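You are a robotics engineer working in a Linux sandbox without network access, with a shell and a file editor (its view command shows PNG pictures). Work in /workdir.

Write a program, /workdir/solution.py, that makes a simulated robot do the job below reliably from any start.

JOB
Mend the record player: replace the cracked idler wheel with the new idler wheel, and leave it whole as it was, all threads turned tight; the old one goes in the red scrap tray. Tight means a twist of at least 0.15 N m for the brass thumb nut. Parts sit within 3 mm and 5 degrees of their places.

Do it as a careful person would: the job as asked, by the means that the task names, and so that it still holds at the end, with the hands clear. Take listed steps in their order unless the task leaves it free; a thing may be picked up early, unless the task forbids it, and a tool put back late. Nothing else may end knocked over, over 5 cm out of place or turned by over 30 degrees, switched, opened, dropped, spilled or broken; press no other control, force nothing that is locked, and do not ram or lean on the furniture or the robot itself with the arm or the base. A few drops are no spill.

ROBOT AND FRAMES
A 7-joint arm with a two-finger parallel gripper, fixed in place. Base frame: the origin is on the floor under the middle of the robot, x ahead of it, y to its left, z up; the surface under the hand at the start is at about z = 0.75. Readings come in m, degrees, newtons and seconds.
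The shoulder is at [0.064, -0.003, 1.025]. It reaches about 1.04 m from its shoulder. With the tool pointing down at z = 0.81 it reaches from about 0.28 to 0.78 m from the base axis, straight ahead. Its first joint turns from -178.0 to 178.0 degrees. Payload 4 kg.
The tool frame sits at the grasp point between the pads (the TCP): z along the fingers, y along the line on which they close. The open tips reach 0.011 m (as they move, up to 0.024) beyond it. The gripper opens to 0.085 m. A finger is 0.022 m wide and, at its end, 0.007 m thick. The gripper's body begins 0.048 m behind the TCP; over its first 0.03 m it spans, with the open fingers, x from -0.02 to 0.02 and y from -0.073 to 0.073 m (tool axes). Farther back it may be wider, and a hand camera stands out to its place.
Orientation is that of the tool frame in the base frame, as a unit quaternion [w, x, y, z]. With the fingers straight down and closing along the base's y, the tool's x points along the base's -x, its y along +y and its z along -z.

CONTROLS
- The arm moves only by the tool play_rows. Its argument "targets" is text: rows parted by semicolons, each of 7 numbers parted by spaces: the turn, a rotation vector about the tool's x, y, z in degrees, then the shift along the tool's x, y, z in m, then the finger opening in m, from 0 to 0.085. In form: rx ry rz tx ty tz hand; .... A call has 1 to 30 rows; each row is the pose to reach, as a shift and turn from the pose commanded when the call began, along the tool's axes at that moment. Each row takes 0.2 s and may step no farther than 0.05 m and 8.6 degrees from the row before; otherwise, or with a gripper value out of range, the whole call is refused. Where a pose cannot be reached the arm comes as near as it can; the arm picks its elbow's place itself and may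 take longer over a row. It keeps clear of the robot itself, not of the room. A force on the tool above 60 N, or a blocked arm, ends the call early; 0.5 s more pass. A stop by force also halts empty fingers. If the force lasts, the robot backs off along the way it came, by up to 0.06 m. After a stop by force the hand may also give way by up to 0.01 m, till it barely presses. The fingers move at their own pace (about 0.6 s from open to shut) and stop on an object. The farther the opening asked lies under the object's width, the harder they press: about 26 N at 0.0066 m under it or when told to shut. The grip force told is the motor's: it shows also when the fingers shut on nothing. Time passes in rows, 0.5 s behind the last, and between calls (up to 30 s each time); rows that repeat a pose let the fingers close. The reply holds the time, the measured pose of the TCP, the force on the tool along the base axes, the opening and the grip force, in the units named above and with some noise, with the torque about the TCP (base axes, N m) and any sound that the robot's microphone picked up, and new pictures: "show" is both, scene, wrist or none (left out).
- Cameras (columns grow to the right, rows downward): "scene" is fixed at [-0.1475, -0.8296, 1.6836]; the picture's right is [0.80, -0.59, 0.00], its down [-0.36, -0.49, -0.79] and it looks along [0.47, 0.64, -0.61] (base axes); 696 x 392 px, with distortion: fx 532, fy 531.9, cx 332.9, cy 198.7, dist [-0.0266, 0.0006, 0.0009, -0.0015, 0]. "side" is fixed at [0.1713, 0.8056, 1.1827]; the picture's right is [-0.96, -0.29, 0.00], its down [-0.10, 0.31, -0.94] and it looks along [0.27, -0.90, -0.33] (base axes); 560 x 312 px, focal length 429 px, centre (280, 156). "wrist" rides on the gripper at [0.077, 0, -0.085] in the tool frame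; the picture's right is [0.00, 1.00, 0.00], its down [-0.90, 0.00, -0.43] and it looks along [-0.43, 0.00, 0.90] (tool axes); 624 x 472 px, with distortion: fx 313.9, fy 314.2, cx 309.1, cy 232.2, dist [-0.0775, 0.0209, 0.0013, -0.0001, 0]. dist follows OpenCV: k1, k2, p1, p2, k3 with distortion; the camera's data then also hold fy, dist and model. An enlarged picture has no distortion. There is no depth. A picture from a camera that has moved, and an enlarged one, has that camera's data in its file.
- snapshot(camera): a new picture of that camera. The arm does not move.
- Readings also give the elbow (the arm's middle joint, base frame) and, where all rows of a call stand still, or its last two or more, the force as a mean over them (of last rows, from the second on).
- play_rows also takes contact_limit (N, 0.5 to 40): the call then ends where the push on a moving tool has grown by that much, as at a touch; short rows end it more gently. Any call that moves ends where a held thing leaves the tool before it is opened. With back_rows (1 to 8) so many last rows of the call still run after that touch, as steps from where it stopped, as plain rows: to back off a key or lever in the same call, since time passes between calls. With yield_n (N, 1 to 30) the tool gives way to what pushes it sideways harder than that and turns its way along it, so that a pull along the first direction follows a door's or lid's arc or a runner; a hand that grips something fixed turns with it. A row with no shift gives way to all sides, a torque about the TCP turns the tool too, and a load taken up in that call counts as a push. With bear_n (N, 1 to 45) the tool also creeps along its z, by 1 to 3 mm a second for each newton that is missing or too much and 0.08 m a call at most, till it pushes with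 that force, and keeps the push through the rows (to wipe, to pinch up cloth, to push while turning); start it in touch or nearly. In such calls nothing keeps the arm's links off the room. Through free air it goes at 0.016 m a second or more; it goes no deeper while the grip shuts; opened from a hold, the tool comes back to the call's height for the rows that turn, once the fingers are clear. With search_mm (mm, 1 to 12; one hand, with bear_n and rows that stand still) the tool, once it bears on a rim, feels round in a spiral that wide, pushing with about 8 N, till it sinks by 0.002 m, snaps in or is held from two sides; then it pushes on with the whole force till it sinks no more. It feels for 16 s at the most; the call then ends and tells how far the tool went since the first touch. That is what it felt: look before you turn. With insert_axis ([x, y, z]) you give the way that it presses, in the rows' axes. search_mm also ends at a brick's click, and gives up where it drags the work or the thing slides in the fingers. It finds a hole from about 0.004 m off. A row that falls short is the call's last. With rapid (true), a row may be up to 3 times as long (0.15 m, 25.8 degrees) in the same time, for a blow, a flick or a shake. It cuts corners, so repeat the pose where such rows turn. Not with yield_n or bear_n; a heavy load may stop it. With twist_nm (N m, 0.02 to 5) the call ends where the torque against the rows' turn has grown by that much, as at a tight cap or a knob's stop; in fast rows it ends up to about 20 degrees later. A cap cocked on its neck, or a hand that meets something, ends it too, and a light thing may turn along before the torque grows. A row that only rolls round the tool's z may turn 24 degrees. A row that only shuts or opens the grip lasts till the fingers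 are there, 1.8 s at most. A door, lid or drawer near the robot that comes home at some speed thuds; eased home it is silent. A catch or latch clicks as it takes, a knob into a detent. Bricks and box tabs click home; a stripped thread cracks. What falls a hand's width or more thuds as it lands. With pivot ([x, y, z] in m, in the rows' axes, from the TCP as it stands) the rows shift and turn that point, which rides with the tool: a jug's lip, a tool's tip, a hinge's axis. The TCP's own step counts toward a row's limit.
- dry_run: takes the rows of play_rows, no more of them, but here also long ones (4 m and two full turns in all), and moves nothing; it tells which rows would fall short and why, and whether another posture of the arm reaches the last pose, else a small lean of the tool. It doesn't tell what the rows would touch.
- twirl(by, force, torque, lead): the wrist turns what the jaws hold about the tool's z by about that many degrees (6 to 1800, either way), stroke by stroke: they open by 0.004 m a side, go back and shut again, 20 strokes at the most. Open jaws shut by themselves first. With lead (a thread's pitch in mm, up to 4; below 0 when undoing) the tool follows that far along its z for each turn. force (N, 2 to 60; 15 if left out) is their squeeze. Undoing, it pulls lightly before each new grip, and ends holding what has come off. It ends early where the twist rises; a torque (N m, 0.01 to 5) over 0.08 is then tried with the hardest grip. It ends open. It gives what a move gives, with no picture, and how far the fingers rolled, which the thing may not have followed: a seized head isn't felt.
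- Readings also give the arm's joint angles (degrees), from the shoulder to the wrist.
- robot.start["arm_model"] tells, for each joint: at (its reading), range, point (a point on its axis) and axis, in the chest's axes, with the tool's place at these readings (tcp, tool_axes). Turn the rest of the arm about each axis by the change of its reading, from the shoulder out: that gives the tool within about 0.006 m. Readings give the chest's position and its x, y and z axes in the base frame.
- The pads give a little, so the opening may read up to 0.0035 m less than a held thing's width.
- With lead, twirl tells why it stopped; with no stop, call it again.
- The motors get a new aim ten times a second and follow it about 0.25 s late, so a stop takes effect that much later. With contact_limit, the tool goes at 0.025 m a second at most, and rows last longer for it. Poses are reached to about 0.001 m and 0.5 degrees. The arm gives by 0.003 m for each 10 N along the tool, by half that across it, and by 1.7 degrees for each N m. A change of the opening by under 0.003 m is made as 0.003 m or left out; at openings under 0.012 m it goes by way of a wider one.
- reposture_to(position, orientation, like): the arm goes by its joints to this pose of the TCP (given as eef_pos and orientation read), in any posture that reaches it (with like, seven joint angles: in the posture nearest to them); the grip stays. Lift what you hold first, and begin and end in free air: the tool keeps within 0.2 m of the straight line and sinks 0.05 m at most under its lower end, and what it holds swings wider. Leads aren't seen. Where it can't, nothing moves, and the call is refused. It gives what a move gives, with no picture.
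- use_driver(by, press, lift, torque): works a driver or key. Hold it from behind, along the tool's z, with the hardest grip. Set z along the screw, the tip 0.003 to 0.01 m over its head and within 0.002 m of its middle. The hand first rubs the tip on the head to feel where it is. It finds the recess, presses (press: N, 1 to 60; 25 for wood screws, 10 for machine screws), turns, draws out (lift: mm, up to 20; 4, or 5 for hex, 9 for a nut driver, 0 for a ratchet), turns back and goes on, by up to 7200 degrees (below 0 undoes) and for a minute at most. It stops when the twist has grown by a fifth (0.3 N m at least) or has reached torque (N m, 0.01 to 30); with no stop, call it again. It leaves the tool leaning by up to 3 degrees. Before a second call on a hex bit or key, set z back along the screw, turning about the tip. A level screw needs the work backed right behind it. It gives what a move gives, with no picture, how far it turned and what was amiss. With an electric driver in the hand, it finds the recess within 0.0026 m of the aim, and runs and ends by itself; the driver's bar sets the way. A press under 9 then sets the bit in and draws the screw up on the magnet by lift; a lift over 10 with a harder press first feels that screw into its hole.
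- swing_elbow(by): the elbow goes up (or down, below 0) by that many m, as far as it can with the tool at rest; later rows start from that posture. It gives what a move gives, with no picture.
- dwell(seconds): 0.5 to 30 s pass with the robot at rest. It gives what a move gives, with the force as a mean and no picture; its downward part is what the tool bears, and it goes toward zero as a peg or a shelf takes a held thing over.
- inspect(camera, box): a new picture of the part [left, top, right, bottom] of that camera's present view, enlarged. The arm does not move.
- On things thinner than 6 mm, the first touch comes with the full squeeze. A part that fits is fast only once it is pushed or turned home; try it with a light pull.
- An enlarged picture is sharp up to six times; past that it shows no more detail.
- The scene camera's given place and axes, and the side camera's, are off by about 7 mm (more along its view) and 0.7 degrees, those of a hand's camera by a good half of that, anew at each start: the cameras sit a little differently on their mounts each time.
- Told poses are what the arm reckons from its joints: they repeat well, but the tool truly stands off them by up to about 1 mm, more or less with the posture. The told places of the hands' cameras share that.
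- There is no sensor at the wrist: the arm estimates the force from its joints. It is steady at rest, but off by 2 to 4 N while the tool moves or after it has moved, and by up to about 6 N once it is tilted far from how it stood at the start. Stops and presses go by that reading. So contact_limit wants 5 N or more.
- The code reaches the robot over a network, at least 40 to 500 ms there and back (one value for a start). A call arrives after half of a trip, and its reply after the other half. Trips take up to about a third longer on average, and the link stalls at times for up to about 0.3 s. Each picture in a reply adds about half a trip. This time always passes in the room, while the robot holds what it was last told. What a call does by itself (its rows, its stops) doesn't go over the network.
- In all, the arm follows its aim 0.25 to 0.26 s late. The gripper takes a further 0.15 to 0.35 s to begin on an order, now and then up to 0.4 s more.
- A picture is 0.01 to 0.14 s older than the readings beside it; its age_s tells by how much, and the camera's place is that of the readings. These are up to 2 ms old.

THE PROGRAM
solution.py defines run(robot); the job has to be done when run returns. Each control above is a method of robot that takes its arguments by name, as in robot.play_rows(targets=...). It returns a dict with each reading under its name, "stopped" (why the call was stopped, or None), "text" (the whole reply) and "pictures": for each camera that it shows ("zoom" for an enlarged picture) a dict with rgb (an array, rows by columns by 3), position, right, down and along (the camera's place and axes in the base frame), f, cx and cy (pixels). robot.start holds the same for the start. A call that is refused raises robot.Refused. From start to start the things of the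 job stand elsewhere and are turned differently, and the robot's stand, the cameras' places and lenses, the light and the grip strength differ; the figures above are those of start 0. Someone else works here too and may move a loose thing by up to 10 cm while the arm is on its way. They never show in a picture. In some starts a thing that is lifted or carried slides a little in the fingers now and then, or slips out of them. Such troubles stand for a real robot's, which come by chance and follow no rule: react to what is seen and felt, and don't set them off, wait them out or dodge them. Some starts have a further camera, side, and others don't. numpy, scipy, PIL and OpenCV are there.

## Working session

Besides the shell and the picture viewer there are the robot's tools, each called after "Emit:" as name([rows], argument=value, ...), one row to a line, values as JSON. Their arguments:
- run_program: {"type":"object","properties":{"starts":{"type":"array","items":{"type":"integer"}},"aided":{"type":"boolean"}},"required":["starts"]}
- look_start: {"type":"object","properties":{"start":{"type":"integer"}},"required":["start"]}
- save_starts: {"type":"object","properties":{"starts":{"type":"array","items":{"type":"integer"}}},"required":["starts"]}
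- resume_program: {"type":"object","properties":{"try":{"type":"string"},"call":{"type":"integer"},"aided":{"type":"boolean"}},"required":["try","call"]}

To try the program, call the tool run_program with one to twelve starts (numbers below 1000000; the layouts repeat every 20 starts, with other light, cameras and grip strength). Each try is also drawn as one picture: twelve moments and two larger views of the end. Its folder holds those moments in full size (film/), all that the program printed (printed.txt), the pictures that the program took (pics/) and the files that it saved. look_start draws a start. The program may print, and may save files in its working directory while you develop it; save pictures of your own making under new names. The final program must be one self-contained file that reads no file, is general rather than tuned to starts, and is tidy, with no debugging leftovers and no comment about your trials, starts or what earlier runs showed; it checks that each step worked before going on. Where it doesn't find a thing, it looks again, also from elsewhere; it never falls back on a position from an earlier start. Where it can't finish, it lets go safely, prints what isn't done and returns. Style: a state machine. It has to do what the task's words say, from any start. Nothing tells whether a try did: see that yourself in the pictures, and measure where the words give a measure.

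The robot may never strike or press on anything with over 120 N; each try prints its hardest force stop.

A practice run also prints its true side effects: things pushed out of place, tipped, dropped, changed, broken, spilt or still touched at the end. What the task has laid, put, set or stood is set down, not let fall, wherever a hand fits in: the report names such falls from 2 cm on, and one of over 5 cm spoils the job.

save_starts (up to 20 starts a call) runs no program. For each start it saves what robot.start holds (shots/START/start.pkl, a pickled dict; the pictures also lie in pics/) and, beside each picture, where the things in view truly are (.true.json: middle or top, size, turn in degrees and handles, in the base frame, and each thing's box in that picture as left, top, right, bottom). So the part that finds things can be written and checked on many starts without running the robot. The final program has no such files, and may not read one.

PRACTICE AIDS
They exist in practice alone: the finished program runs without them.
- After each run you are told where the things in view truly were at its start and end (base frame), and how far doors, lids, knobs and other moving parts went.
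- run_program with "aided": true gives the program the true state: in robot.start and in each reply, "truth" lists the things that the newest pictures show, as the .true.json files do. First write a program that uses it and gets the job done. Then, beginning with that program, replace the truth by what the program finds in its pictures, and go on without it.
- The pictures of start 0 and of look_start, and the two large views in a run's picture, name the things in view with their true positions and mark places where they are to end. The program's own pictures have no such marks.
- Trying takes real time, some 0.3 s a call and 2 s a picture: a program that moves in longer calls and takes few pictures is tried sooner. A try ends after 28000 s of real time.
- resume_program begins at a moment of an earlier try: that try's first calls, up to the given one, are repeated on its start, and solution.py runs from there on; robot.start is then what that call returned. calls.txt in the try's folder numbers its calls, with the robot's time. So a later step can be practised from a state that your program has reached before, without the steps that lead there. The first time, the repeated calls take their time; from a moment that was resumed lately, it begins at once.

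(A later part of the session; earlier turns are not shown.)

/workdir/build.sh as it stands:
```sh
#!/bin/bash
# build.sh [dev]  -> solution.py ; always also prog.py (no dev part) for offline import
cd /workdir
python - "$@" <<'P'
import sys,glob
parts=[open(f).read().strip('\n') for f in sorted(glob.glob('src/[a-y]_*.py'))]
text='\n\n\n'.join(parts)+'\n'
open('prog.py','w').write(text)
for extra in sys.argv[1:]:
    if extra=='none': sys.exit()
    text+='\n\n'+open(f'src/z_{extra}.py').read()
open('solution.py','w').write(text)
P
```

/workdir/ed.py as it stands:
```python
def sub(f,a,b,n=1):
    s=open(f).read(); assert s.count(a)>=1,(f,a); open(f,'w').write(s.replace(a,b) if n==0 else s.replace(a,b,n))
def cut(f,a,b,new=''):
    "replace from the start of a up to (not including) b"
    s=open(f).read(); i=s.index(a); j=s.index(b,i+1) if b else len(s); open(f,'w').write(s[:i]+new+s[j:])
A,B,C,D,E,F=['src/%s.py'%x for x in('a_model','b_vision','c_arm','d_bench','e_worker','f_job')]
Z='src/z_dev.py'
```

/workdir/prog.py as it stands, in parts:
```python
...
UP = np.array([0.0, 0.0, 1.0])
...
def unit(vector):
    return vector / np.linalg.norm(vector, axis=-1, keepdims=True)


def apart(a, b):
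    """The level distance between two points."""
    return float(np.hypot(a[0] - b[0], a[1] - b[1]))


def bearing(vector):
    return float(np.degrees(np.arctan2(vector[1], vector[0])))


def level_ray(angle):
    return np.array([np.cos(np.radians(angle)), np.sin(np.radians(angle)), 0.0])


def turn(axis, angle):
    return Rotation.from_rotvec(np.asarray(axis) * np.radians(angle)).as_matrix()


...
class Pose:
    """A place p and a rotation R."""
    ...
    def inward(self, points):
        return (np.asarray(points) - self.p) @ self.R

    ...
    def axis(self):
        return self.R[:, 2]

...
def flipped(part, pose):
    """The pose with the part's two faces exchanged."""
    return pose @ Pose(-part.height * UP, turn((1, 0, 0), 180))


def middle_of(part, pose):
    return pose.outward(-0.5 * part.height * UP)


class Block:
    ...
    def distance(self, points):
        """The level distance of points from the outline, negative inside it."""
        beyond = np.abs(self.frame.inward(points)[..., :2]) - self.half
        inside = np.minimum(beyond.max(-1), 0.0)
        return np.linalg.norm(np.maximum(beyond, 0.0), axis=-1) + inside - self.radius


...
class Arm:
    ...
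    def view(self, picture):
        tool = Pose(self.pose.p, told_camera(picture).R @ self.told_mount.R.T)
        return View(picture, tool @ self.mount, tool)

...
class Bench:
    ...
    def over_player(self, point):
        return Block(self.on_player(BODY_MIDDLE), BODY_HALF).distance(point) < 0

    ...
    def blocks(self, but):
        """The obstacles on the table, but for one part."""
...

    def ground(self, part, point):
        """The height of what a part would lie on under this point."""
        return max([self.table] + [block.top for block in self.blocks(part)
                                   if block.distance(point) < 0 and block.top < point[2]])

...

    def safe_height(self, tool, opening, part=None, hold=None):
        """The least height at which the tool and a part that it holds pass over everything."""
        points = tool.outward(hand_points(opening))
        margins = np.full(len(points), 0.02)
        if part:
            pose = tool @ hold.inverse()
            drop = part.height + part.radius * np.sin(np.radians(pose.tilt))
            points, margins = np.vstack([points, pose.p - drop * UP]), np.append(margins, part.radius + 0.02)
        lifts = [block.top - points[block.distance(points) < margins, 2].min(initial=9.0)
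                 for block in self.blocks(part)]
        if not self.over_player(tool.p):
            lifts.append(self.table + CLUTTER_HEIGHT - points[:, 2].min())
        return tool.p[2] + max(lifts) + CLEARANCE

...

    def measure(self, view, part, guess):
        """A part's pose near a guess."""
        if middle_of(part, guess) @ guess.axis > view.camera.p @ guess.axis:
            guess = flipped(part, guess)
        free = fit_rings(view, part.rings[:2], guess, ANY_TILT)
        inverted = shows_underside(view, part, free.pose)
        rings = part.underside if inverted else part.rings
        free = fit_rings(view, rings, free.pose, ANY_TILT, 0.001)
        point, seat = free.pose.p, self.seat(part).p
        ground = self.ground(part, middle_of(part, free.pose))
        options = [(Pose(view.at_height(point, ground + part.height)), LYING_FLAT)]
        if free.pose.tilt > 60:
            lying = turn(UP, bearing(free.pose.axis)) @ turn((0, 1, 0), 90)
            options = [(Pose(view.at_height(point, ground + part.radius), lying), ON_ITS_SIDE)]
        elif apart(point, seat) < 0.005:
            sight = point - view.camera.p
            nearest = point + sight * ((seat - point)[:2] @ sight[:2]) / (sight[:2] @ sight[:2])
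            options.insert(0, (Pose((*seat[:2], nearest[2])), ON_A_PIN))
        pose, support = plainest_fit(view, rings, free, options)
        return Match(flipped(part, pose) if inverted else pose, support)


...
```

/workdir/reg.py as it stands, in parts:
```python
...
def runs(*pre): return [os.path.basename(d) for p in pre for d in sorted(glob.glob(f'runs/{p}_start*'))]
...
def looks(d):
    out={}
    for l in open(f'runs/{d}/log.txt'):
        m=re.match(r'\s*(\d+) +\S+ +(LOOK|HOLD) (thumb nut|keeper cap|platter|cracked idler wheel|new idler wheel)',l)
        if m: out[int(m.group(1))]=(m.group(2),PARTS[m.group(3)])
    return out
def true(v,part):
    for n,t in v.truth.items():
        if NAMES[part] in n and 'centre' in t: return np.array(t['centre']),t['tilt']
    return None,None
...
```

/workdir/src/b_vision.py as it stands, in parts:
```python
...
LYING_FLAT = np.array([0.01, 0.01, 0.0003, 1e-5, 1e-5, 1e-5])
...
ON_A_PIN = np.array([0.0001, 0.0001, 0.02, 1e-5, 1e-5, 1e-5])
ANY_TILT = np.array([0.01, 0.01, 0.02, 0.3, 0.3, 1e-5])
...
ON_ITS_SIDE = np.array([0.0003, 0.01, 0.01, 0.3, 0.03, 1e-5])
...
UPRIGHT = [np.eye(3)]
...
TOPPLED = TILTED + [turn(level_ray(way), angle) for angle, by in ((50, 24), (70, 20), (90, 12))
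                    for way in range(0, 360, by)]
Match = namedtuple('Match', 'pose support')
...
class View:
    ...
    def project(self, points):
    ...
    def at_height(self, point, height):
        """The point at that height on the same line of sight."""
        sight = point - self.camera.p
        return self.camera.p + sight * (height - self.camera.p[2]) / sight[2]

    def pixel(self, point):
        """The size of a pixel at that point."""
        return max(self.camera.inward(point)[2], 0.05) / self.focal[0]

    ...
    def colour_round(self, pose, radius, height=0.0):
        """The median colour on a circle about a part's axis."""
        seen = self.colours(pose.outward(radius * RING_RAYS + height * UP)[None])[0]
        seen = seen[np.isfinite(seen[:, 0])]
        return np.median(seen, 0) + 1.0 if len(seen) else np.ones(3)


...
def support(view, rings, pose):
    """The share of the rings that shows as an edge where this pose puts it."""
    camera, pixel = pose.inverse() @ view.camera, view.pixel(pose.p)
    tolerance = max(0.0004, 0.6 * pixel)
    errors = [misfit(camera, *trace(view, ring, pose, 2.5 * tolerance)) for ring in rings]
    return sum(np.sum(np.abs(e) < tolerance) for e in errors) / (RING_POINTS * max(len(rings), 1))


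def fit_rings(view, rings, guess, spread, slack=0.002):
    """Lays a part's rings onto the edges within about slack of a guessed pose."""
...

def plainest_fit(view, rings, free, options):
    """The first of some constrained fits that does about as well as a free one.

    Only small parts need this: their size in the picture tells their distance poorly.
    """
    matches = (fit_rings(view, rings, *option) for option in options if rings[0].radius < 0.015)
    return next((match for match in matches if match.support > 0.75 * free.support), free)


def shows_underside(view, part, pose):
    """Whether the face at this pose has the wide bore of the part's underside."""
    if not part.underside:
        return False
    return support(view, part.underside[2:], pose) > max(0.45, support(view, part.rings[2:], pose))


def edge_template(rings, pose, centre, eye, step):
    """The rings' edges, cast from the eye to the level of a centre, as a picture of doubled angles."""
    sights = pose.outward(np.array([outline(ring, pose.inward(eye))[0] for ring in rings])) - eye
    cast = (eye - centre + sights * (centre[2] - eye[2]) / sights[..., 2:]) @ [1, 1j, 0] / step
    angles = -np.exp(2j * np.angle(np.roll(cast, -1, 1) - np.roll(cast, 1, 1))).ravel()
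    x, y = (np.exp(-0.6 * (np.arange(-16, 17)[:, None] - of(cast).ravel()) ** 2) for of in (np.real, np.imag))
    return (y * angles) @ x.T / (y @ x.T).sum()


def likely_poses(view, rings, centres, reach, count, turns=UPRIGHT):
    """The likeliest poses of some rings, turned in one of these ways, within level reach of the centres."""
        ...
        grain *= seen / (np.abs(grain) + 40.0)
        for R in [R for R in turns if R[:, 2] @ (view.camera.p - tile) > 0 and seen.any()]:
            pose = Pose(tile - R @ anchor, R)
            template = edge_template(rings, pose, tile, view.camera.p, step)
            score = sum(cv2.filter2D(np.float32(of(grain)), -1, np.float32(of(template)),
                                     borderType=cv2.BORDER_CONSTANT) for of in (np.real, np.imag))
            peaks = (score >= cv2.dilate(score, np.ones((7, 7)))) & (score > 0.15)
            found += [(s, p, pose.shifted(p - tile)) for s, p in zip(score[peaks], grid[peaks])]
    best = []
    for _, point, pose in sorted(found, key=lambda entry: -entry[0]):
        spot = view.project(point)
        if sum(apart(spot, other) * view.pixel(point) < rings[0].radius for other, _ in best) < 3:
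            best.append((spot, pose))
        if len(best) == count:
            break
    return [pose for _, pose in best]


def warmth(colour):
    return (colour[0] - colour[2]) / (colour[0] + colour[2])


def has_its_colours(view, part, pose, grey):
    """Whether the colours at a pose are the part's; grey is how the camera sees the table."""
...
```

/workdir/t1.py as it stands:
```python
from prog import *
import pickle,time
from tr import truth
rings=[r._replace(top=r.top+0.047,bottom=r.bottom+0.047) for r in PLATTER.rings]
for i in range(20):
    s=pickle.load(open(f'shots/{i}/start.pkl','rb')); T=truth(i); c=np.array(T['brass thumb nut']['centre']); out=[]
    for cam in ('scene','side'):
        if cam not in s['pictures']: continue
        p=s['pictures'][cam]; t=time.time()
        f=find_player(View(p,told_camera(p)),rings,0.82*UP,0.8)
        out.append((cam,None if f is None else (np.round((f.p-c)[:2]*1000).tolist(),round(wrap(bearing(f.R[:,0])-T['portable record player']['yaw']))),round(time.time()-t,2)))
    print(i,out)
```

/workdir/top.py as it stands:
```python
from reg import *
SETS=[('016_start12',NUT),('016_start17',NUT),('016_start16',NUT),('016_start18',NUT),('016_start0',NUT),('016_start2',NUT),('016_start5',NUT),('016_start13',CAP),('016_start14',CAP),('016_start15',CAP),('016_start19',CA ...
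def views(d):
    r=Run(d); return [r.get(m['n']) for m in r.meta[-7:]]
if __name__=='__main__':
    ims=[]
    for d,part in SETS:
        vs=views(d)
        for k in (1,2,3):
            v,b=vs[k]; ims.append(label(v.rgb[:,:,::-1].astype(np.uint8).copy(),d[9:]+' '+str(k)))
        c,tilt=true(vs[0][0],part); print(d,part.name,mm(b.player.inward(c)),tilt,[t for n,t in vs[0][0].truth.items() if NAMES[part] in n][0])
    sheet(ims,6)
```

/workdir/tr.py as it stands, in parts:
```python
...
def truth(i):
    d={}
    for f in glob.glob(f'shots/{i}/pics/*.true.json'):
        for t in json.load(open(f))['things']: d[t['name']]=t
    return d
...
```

View /workdir/v/a.png

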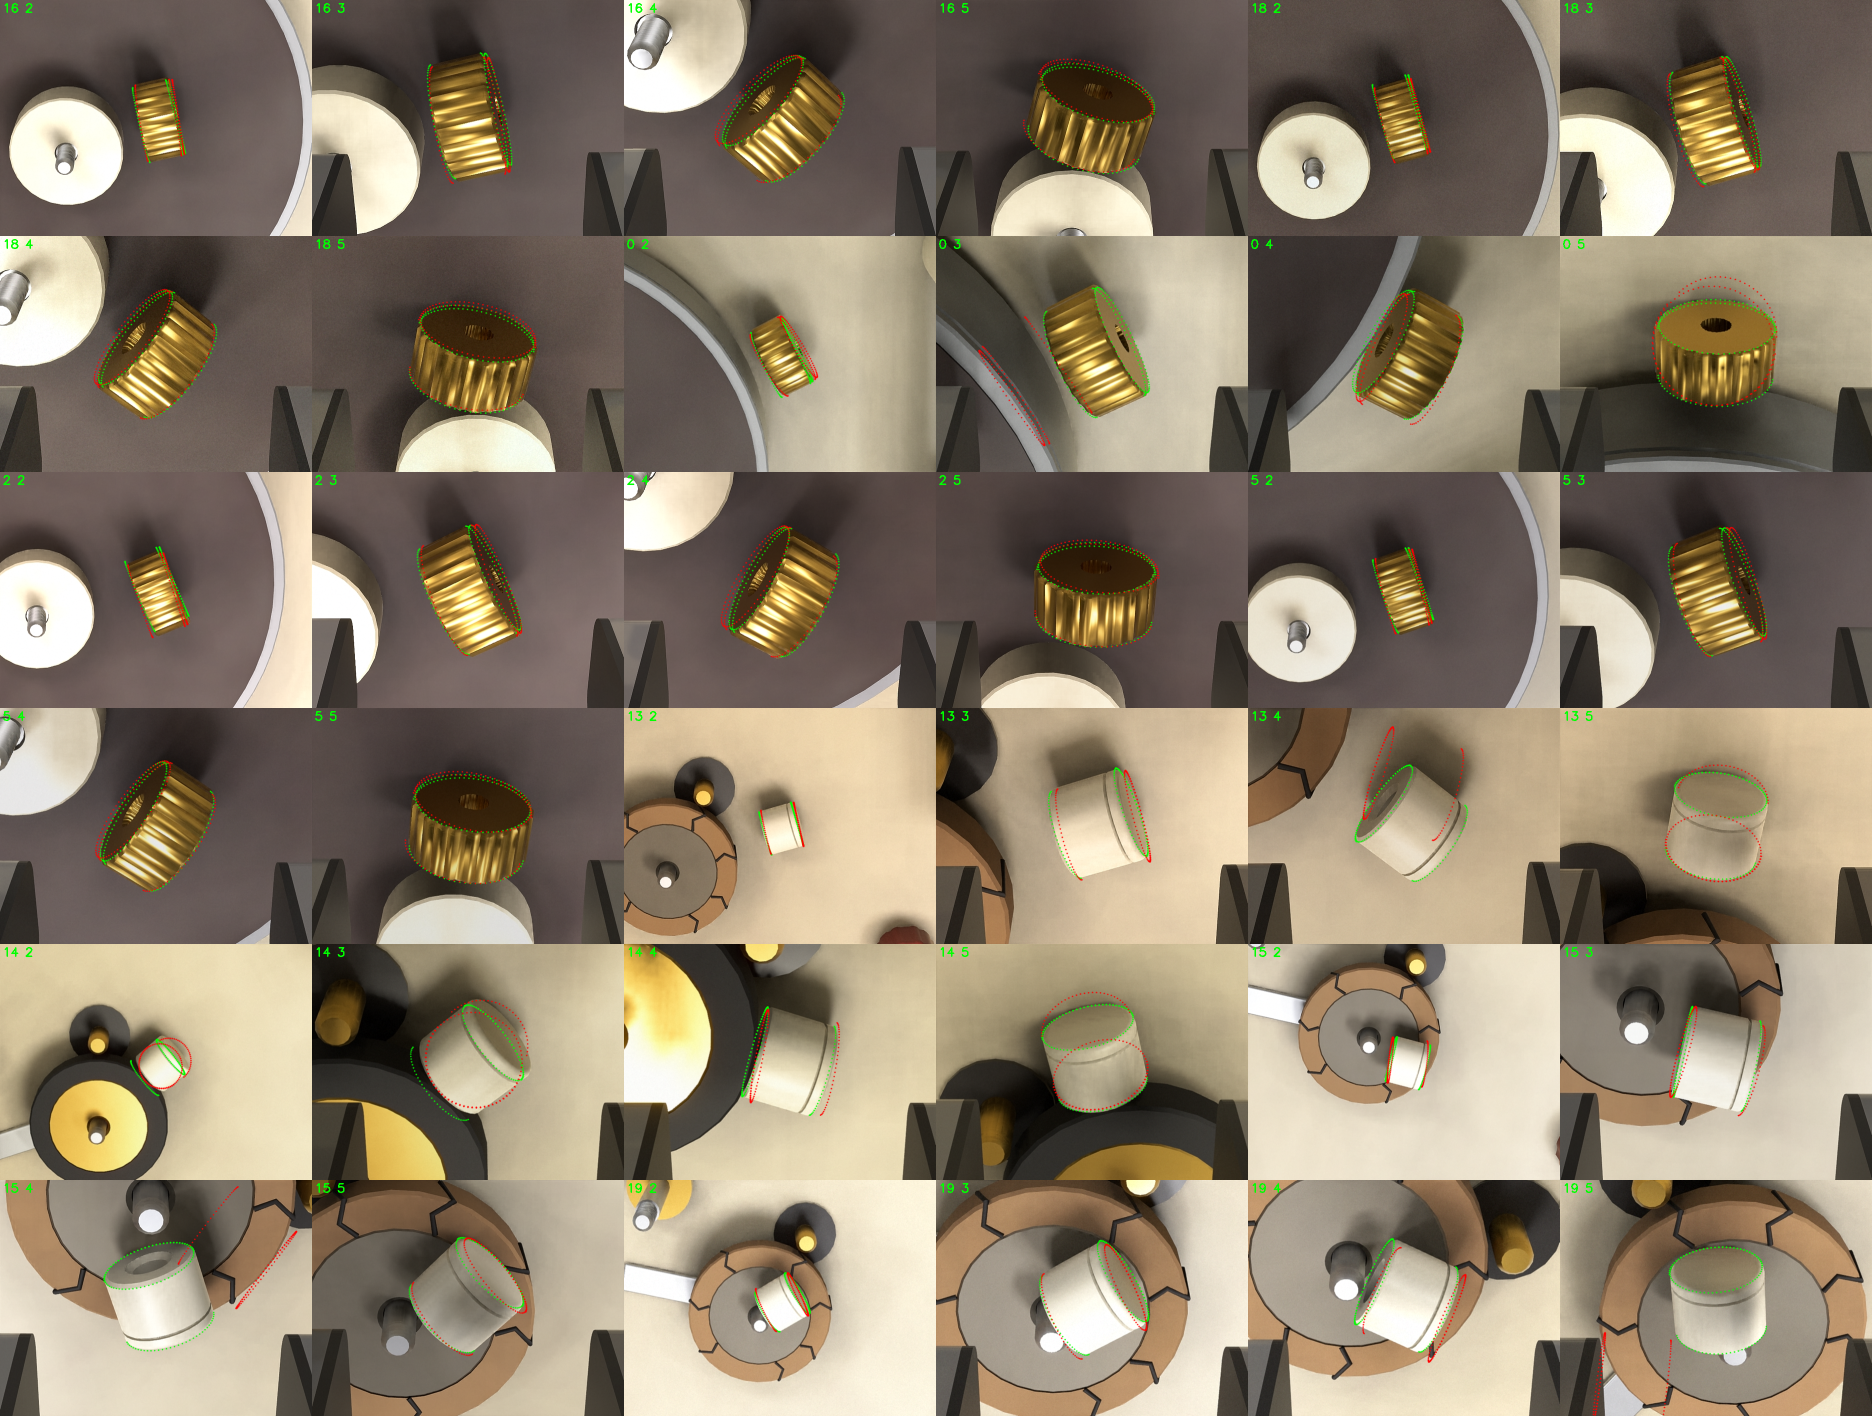

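```bash
cd /workdir; cat > p3.py <<'E'
from ed import *
sub(B,"    return (y * angles) @ x.T / (y @ x.T).sum()\n","    template = (y * angles) @ x.T / np.maximum(y @ x.T, 2.0)\n    return template / np.abs(template).sum()\n")
cut(B,"    best = []\n    for _, point","def warmth",'''    best = []
    for _, point, pose in sorted(found, key=lambda entry: -entry[0]):
        spot = view.project(point)
        if not any(apart(spot, other) * view.pixel(point) < 4 * step and pose.axis @ rival.axis > 0.9
                   for other, rival in best):
            best.append((spot, pose))
        if len(best) == count:
            break
    return [pose for _, pose in best]


''')
cut(B,"def plainest_fit","def shows_underside",'''def best_of(matches):
    return max(matches, key=lambda match: match.support)


def plainest(free, constrained):
    """The first of some constrained fits that does about as well as a free one, which else counts less.

    Small parts need this: their size in the picture tells their distance poorly.
    """
    doubted = Match(free.pose, 0.75 * free.support)
    return next((match for match in constrained if match.support > doubted.support), doubted)


''')
cut(D,"    def ground","    def safe_height",'''    def resting_points(self, view, part, point, height):
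        """The points on a line of sight that lie at some height over what may bear a part."""
        points = [(block, view.at_height(point, block.top + height)) for block in self.blocks(part)]
        points = [point for block, point in points if block.distance(point) < 0.002]
        return points + [view.at_height(point, self.table + height)]

    def may_lie_at(self, part, pose):
        middle = middle_of(part, pose)
        floor = self.player.p[2] if self.over_player(middle) else self.table
        return -0.006 < middle[2] - 0.5 * part.height - floor < 0.075

''')
cut(D,"    def measure",None,'''    def plain_fits(self, view, part, pose):
        """Fits of a part near a pose: on its pin, and lying flat or on its side."""
        rings, seat, sight = part.rings[:2], self.seat(part).p, pose.p - view.camera.p
        if apart(pose.p, seat) < 0.005:
            nearest = pose.p + sight * ((seat - pose.p)[:2] @ sight[:2]) / (sight[:2] @ sight[:2])
            yield fit_rings(view, rings, Pose((*seat[:2], nearest[2])), ON_A_PIN)
        height, R, spread = part.height, np.eye(3), LYING_FLAT
        if pose.tilt > 50:
            height, R, spread = part.radius, turn(UP, bearing(pose.axis)) @ turn((0, 1, 0), 90), ON_ITS_SIDE
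        yield best_of(fit_rings(view, rings, Pose(point, R), spread)
                      for point in self.resting_points(view, part, pose.p, height))

    def measure(self, view, part, guess):
        """A part's pose near a guess."""
        if (view.camera.p - middle_of(part, guess)) @ guess.axis < 0:
            guess = flipped(part, guess)
        match = fit_rings(view, part.rings[:2], guess, ANY_TILT)
        if part.underside:
            match = plainest(match, self.plain_fits(view, part, match.pose))
            if shows_underside(view, part, match.pose):
                return Match(flipped(part, match.pose), match.support)
        return match
''')
E
python p3.py; ./build.sh none; python t1.py | grep -c None
cat > q1.py <<'E'
from top import *
import time
for d,part in SETS:
    vs=views(d); c,tilt=true(vs[0][0],part); print(d,part.name,tilt)
    yaw=[t for n,t in vs[0][0].truth.items() if NAMES[part] in n][0]['yaw']; A=level_ray(yaw+90) if tilt<100 else UP
    for k in range(1,7):
        v,b=vs[k]; t=time.time()
        if k==1: g=likely_poses(v,part.rings[:2],[np.array([*v.at_height(v.camera.p+v.camera.axis,0.8)[:2],b.table+part.height+z]) for z in (0.01,0.08,0.115)],0.17,40,TOPPLED+UPRIGHT)
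        else: g=likely_poses(v,part.rings[:2],[c+[0.002,0.002,0.008]],0.01,8,TOPPLED+UPRIGHT)
        t=time.time()-t
        ms=[b.measure(v,part,x) for x in g]
        near=[np.linalg.norm(middle_of(part,m.pose)-c)<0.004 and abs(m.pose.axis@A)>0.95 for m in ms]
        good=sorted([m for m,n in zip(ms,near) if n],key=lambda m:-m.support); bad=sorted([m for m,n in zip(ms,near) if not n and b.may_lie_at(part,m.pose)],key=lambda m:-m.support)
        def face(p): return p if (v.camera.p-p.p)@p.axis>0 else flipped(part,p)
        print('  ',k,'%.1fs'%t,'rank',near.index(True) if any(near) else None,[('%.2f'%m.support,round(m.pose.tilt),round(bearing(m.pose.axis)),'bores %.2f %.2f'%(support(v,part.rings[2:],face(m.pose)),support(v,part.underside[2:],face(m.pose))),has_its_colours(v,part,m.pose,b.grey)) for m in good[:1]],'| bad',[('%.2f'%m.support,round(m.pose.tilt),np.round((middle_of(part,m.pose)-c)*1000).astype(int).tolist()) for m in bad[:2]])
E
python q1.py | sed 's/np.True_/T/g; s/np.False_/F/g'
```

```text
1
016_start12 thumb nut 180
   1 4.0s rank 0 [('0.83', 180, -157, 'bores 0.00 1.00', T)] | bad [('0.50', 37, [-97, -77, -33]), ('0.50', 0, [-140, -107, -104])]
   2 0.1s rank 0 [('0.89', 180, -137, 'bores 0.00 1.00', T)] | bad [('0.36', 64, [-9, -5, -26]), ('0.33', 65, [-8, -4, -22])]
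   3 0.1s rank 0 [('0.85', 180, -114, 'bores 0.00 1.00', T)] | bad [('0.35', 72, [-8, 1, -11]), ('0.33', 76, [-10, 0, -13])]
   4 0.1s rank 0 [('0.92', 180, 172, 'bores 0.00 1.00', T)] | bad [('0.55', 58, [-3, -4, -1]), ('0.29', 65, [-5, -7, -12])]
   5 0.1s rank 0 [('0.79', 180, 140, 'bores 0.00 1.00', T)] | bad [('0.36', 22, [-5, 8, -11]), ('0.35', 56, [0, 1, -1])]
   6 0.1s rank 0 [('0.71', 180, -62, 'bores 0.28 0.68', T)] | bad [('0.52', 59, [1, -1, 6]), ('0.36', 58, [-1, 1, 1])]
016_start17 thumb nut 180
   1 4.0s rank 5 [('0.76', 180, -142, 'bores 0.00 0.99', T)] | bad [('0.62', 84, [-52, -41, 6]), ('0.52', 0, [-179, -83, -71])]
   2 0.1s rank 0 [('0.89', 180, 49, 'bores 0.00 1.00', T)] | bad [('0.31', 0, [7, 2, -1])]
   3 0.1s rank 0 [('0.91', 180, -84, 'bores 0.00 1.00', T)] | bad [('0.57', 59, [-6, 1, 0]), ('0.53', 58, [-6, 1, 0])]
   4 0.1s rank 0 [('0.91', 180, -27, 'bores 0.01 1.00', T)] | bad [('0.55', 58, [-4, -4, 0]), ('0.31', 36, [6, 7, 2])]
   5 0.1s rank 0 [('0.69', 180, 113, 'bores 0.18 0.86', T)] | bad [('0.40', 55, [-1, -2, 2]), ('0.39', 62, [0, -2, 2])]
   6 0.1s rank 4 [('0.78', 180, -36, 'bores 0.35 0.67', T)] | bad [('0.59', 28, [-2, 4, 8]), ('0.58', 31, [-3, 5, 9])]
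016_start16 thumb nut 90
   1 3.5s rank 24 [('0.53', 91, -29, 'bores 0.96 0.86', T)] | bad [('0.53', 90, [-6, -9, -34]), ('0.47', 0, [-24, -186, -111])]
   2 0.1s rank 0 [('0.62', 91, -27, 'bores 0.58 0.57', T)] | bad [('0.28', 90, [-19, 10, -1]), ('0.28', 90, [-5, 4, -1])]
   3 0.1s rank 1 [('0.35', 87, 143, 'bores 0.57 0.51', T)] | bad [('0.36', 0, [-16, -15, -41]), ('0.33', 89, [-31, 1, -34])]
   4 0.1s rank 0 [('0.60', 90, 153, 'bores 0.61 0.61', T)] | bad [('0.41', 0, [6, -22, -41]), ('0.38', 91, [-6, 11, 13])]
   5 0.1s rank 0 [('0.72', 90, -27, 'bores 0.75 0.24', T)] | bad [('0.39', 33, [-1, 1, -1]), ('0.37', 12, [-4, 1, -9])]
   6 0.1s rank 0 [('0.65', 90, -26, 'bores 0.40 0.64', T)] | bad [('0.47', 33, [3, -1, -4]), ('0.37', 0, [2, -1, -8])]
016_start18 thumb nut 90
   1 3.5s rank 9 [('0.60', 89, 149, 'bores 0.76 0.79', T)] | bad [('0.66', 92, [-15, 132, -33]), ('0.56', 90, [-7, -9, -34])]
   2 0.1s rank 1 [('0.55', 88, 149, 'bores 0.47 0.50', T)] | bad [('0.41', 0, [-23, 15, 6]), ('0.39', 0, [3, -4, -8])]
   3 0.1s rank 6 [('0.39', 90, -45, 'bores 0.47 0.47', T)] | bad [('0.46', 91, [-5, -4, -10]), ('0.43', 103, [-7, -3, -8])]
   4 0.1s rank 0 [('0.64', 90, -30, 'bores 0.60 0.64', T)] | bad [('0.47', 180, [3, -20, -41]), ('0.47', 0, [8, -21, -41])]
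   5 0.1s rank 0 [('0.69', 90, -31, 'bores 0.74 0.24', T)] | bad [('0.55', 0, [-20, 11, -41]), ('0.49', 0, [-26, 11, -41])]
   6 0.1s rank 0 [('0.66', 90, -30, 'bores 0.40 0.65', T)] | bad [('0.49', 89, [0, 2, -1]), ('0.46', 0, [18, -2, -41])]
016_start0 thumb nut 90
   1 3.6s rank 18 [('0.47', 89, 107, 'bores 0.17 0.15', T)] | bad [('0.51', 89, [4, 8, 32]), ('0.49', 73, [47, -81, 35])]
   2 0.1s rank 0 [('0.58', 93, -73, 'bores 0.14 0.11', T)] | bad [('0.54', 93, [9, 3, 0]), ('0.48', 0, [1, 0, -7])]
   3 0.1s rank 0 [('0.72', 90, -71, 'bores 0.78 0.68', T)] | bad [('0.40', 104, [16, 2, 11]), ('0.38', 180, [-3, -1, -7])]
   4 0.1s rank 0 [('0.55', 91, -70, 'bores 0.56 0.76', T)] | bad [('0.41', 62, [2, 0, 2]), ('0.39', 51, [3, 0, 4])]
   5 0.1s rank 1 [('0.67', 90, -71, 'bores 0.97 0.19', T)] | bad [('0.42', 0, [0, -1, -7]), ('0.42', 0, [0, -1, -7])]
   6 0.1s rank 3 [('0.44', 90, 110, 'bores 0.11 0.11', T)] | bad [('0.40', 24, [0, 1, 2]), ('0.33', 0, [-7, 18, 26])]
016_start2 thumb nut 90
   1 3.4s rank 0 [('0.58', 91, -1, 'bores 0.31 0.26', T)] | bad [('0.57', 91, [29, 78, -33]), ('0.41', 89, [0, -174, -103])]
   2 0.1s rank 0 [('0.77', 93, -3, 'bores 0.99 1.00', T)] | bad [('0.49', 89, [1, 7, 0]), ('0.31', 90, [-13, 1, -33])]
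   3 0.1s rank 0 [('0.67', 90, -3, 'bores 0.50 0.47', T)] | bad [('0.44', 77, [-5, -5, -9]), ('0.33', 0, [3, -3, -7])]
   4 0.1s rank 0 [('0.61', 90, -2, 'bores 0.58 0.65', T)] | bad [('0.48', 89, [13, -19, -33]), ('0.38', 0, [12, -18, -40])]
   5 0.1s rank 0 [('0.69', 90, -3, 'bores 0.78 0.26', T)] | bad [('0.48', 0, [-22, 3, -40]), ('0.45', 33, [-2, 0, -1])]
   6 0.1s rank 0 [('0.71', 90, -2, 'bores 0.35 0.57', T)] | bad [('0.47', 33, [1, 0, 0]), ('0.40', 0, [3, 1, -7])]
016_start5 thumb nut 90
   1 3.8s rank 16 [('0.61', 87, 104, 'bores 0.64 0.67', T)] | bad [('0.60', 92, [77, 121, -33]), ('0.49', 33, [-83, -94, -38])]
   2 0.1s rank 0 [('0.56', 87, 103, 'bores 0.58 0.67', T)] | bad [('0.39', 92, [-1, 12, 0]), ('0.34', 90, [-11, -6, -33])]
   3 0.1s rank 0 [('0.61', 90, -74, 'bores 0.72 0.62', T)] | bad [('0.41', 74, [-8, 4, -10]), ('0.31', 34, [-4, -3, -8])]
   4 0.1s rank 0 [('0.63', 90, -74, 'bores 0.60 0.64', T)] | bad [('0.41', 0, [-15, -18, -40]), ('0.40', 109, [-4, -9, -9])]
   5 0.1s rank 0 [('0.72', 90, -74, 'bores 0.75 0.25', T)] | bad [('0.40', 0, [-5, 26, -40]), ('0.35', 89, [-9, 28, -26])]
   6 0.1s rank 0 [('0.65', 90, -74, 'bores 0.25 0.68', T)] | bad [('0.49', 31, [0, 0, 2]), ('0.38', 5, [-1, 4, 4])]
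016_start13 keeper cap 87
   1 6.3s rank 16 [('0.89', 89, 106, 'bores 0.00 0.58', T)] | bad [('0.74', 90, [-154, -30, -70]), ('0.59', 70, [72, -120, -64])]
   2 0.1s rank 0 [('0.86', 91, -76, 'bores 0.00 0.32', T)] | bad [('0.61', 89, [1, -1, 0]), ('0.53', 108, [-1, -2, -1])]
   3 0.1s rank 0 [('0.70', 90, 104, 'bores 0.00 0.49', T)] | bad [('0.44', 103, [-5, -1, 0]), ('0.43', 0, [3, -1, -2])]
   4 0.1s rank 0 [('0.83', 87, -74, 'bores 0.00 0.54', T)] | bad [('0.54', 110, [2, 0, 2]), ('0.45', 101, [9, 7, 5])]
   5 0.1s rank 1 [('0.95', 89, -74, 'bores 0.00 0.14', F)] | bad [('0.63', 25, [0, 1, -2]), ('0.60', 0, [0, 0, -2])]
   6 0.1s rank 0 [('0.62', 88, 106, 'bores 0.00 0.25', F)] | bad [('0.56', 21, [0, 2, 0]), ('0.53', 0, [0, 1, -2])]
016_start14 keeper cap 88
   1 7.0s rank 22 [('0.67', 89, -71, 'bores 0.00 0.11', T)] | bad [('0.66', 87, [-167, -2, -70]), ('0.58', 7, [-12, -88, 71])]
   2 0.1s rank 0 [('0.85', 89, -72, 'bores 0.00 0.08', T)] | bad [('0.56', 90, [1, -1, 0]), ('0.53', 102, [1, 0, 4])]
   3 0.1s rank 0 [('0.97', 90, -72, 'bores 0.00 0.08', F)] | bad [('0.68', 91, [1, -1, 0]), ('0.48', 110, [1, 1, 1])]
   4 0.1s rank 0 [('0.78', 87, -70, 'bores 0.00 0.54', T)] | bad [('0.47', 93, [8, 2, 0])]
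   5 0.1s rank 0 [('0.97', 91, -72, 'bores 0.00 0.17', F)] | bad [('0.56', 16, [0, -1, 0]), ('0.56', 0, [0, 0, -2])]
   6 0.1s rank 0 [('0.45', 90, 107, 'bores 0.00 0.00', F)] | bad [('0.36', 91, [-5, -1, 0]), ('0.34', 40, [-6, 20, 17])]
016_start15 keeper cap 87
   1 6.6s rank 7 [('0.72', 87, -49, 'bores 0.00 0.69', T)] | bad [('0.60', 91, [0, 2, 0]), ('0.58', 5, [61, -55, 55])]
   2 0.1s rank 1 [('0.75', 87, -48, 'bores 0.00 0.82', T)] | bad [('0.66', 99, [1, 2, 6]), ('0.56', 95, [5, 7, 10])]
   3 0.1s rank 0 [('0.93', 87, -48, 'bores 0.00 0.71', T)] | bad [('0.60', 91, [2, 2, -15]), ('0.51', 91, [7, 5, -1])]
   4 0.1s rank 2 [('0.84', 87, -47, 'bores 0.00 0.82', T)] | bad [('0.73', 88, [6, -5, -15]), ('0.55', 88, [12, 12, -16])]
   5 0.1s rank 0 [('0.92', 88, -49, 'bores 0.00 0.03', F)] | bad [('0.62', 91, [1, 1, 0]), ('0.52', 37, [5, -1, 6])]
   6 0.1s rank 0 [('0.64', 88, -50, 'bores 0.00 0.86', F)] | bad [('0.58', 91, [0, 0, 0]), ('0.48', 0, [9, 0, -17])]
016_start19 keeper cap 87
   1 6.8s rank 1 [('0.62', 97, -2, 'bores 0.00 0.04', F)] | bad [('0.64', 89, [37, -93, -16]), ('0.57', 90, [37, -83, -15])]
   2 0.1s rank 0 [('0.72', 87, 1, 'bores 0.00 0.00', F)] | bad [('0.67', 89, [0, 0, -1]), ('0.63', 89, [10, -1, -1])]
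   3 0.1s rank 0 [('0.72', 88, 4, 'bores 0.00 0.11', F)] | bad [('0.51', 46, [-4, -4, 2]), ('0.47', 0, [0, -2, -2])]
   4 0.1s rank 1 [('0.62', 101, -176, 'bores 0.00 0.49', F)] | bad [('0.58', 112, [0, 1, 1]), ('0.58', 90, [3, 0, -1])]
   5 0.1s rank 0 [('0.78', 89, 1, 'bores 0.00 0.24', F)] | bad [('0.63', 0, [-1, 0, -2]), ('0.51', 33, [10, -1, 18])]
   6 0.1s rank 0 [('0.56', 89, -5, 'bores 0.00 0.62', F)] | bad [('0.72', 92, [9, 3, -16]), ('0.65', 88, [7, 1, -15])]
```

```bash
cd /workdir; cat > q3.py <<'E'
from top import *
def cols(v,part,pose,grey):
    if (v.camera.p-pose.p)@pose.axis<0: pose=flipped(part,pose)
    toward=unit(pose.inward(v.camera.p)*[1,1,0])
    wall=v.colour_round(pose@Pose(toward*part.radius),0.002,-0.5*part.height)/grey; top=v.colour_round(pose,0.6*part.radius)/grey
    return [top.mean(),warmth(top),top[1]/top[0],wall.mean(),warmth(wall),wall[1]/wall[0]]
S=collections.defaultdict(list)
for d,part in SETS:
    vs=views(d); c,tilt=true(vs[0][0],part); yaw=[t for n,t in vs[0][0].truth.items() if NAMES[part] in n][0]['yaw']
    for k in range(1,7):
        v,b=vs[k]; R=turn(UP,yaw+90)@turn((0,1,0),90 if tilt<100 else 0); P=Pose(c+R[:,2]*part.height/2-0.0005*UP,R)
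        S[part.name,'toppled'].append(cols(v,part,P,b.grey))
for d in runs('014','016'):
    r=Run(d)
    for n,(kind,part) in looks(d).items():
        if n not in r.by or not part.underside or kind!='LOOK': continue
        v,b=r.get(n); c,tilt=true(v,part)
        if c is None or tilt>5: continue
        S[part.name,'flat'].append(cols(v,part,Pose(c+part.height/2*UP),b.grey))
np.set_printoptions(precision=2,suppress=True)
for k,a in S.items():
    a=np.array(a); a=np.c_[a,np.maximum(a[:,0],a[:,3]),np.maximum(a[:,1],a[:,4]),np.minimum(a[:,1],a[:,4]),np.maximum(a[:,2],a[:,5])]; print(k,len(a),'top b,w,g/r wall b,w,g/r maxb maxw minw maxgr'); print(np.percentile(a,[0,5,50,95,100],axis=0))
E
python q3.py
```

```text
('thumb nut', 'toppled') 42 top b,w,g/r wall b,w,g/r maxb maxw minw maxgr
[[ 0.17 -0.05  0.62  0.17  0.17  0.66  0.28  0.17 -0.05  0.73]
 [ 0.18 -0.01  0.64  0.21  0.22  0.69  0.33  0.32 -0.01  0.75]
 [ 0.36  0.39  0.76  0.56  0.47  0.77  0.73  0.49  0.34  0.82]
 [ 1.41  0.61  1.03  1.15  0.57  0.91  1.41  0.61  0.55  1.03]
 [ 1.48  0.67  1.03  1.2   0.59  0.98  1.48  0.67  0.59  1.03]]
('keeper cap', 'toppled') 24 top b,w,g/r wall b,w,g/r maxb maxw minw maxgr
[[ 0.23  0.01  0.89  0.65 -0.    0.92  0.71  0.04 -0.    0.92]
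 [ 0.39  0.02  0.89  0.74 -0.    0.95  0.79  0.05 -0.    0.95]
 [ 0.73  0.09  0.93  1.25  0.04  0.96  1.25  0.09  0.04  0.96]
 [ 1.06  0.16  0.96  1.57  0.07  0.99  1.57  0.16  0.07  0.99]
 [ 1.09  0.17  0.97  1.58  0.1   1.    1.58  0.17  0.1   1.  ]]
('thumb nut', 'flat') 180 top b,w,g/r wall b,w,g/r maxb maxw minw maxgr
[[ 0.4  -0.05  0.75  0.12  0.25  0.61  0.45  0.25 -0.05  0.75]
 [ 0.49 -0.02  0.75  0.16  0.33  0.67  0.52  0.33 -0.02  0.75]
 [ 1.38  0.06  1.    0.43  0.51  0.74  1.38  0.51  0.06  1.  ]
 [ 1.64  0.51  1.04  0.54  0.59  0.82  1.64  0.59  0.5   1.04]
 [ 1.73  0.55  1.05  0.59  0.66  0.87  1.73  0.66  0.54  1.05]]
('keeper cap', 'flat') 77 top b,w,g/r wall b,w,g/r maxb maxw minw maxgr
[[ 0.84 -0.05  0.94  0.51  0.08  0.89  0.84  0.08 -0.05  0.94]
 [ 0.88 -0.02  0.95  0.55  0.1   0.9   0.88  0.1  -0.02  0.95]
 [ 1.39  0.03  0.97  0.67  0.12  0.92  1.39  0.12  0.03  0.97]
 [ 1.62  0.06  1.02  0.77  0.16  0.93  1.62  0.16  0.06  1.02]
 [ 1.67  0.07  1.04  0.84  0.17  0.94  1.67  0.17  0.07  1.04]]
```

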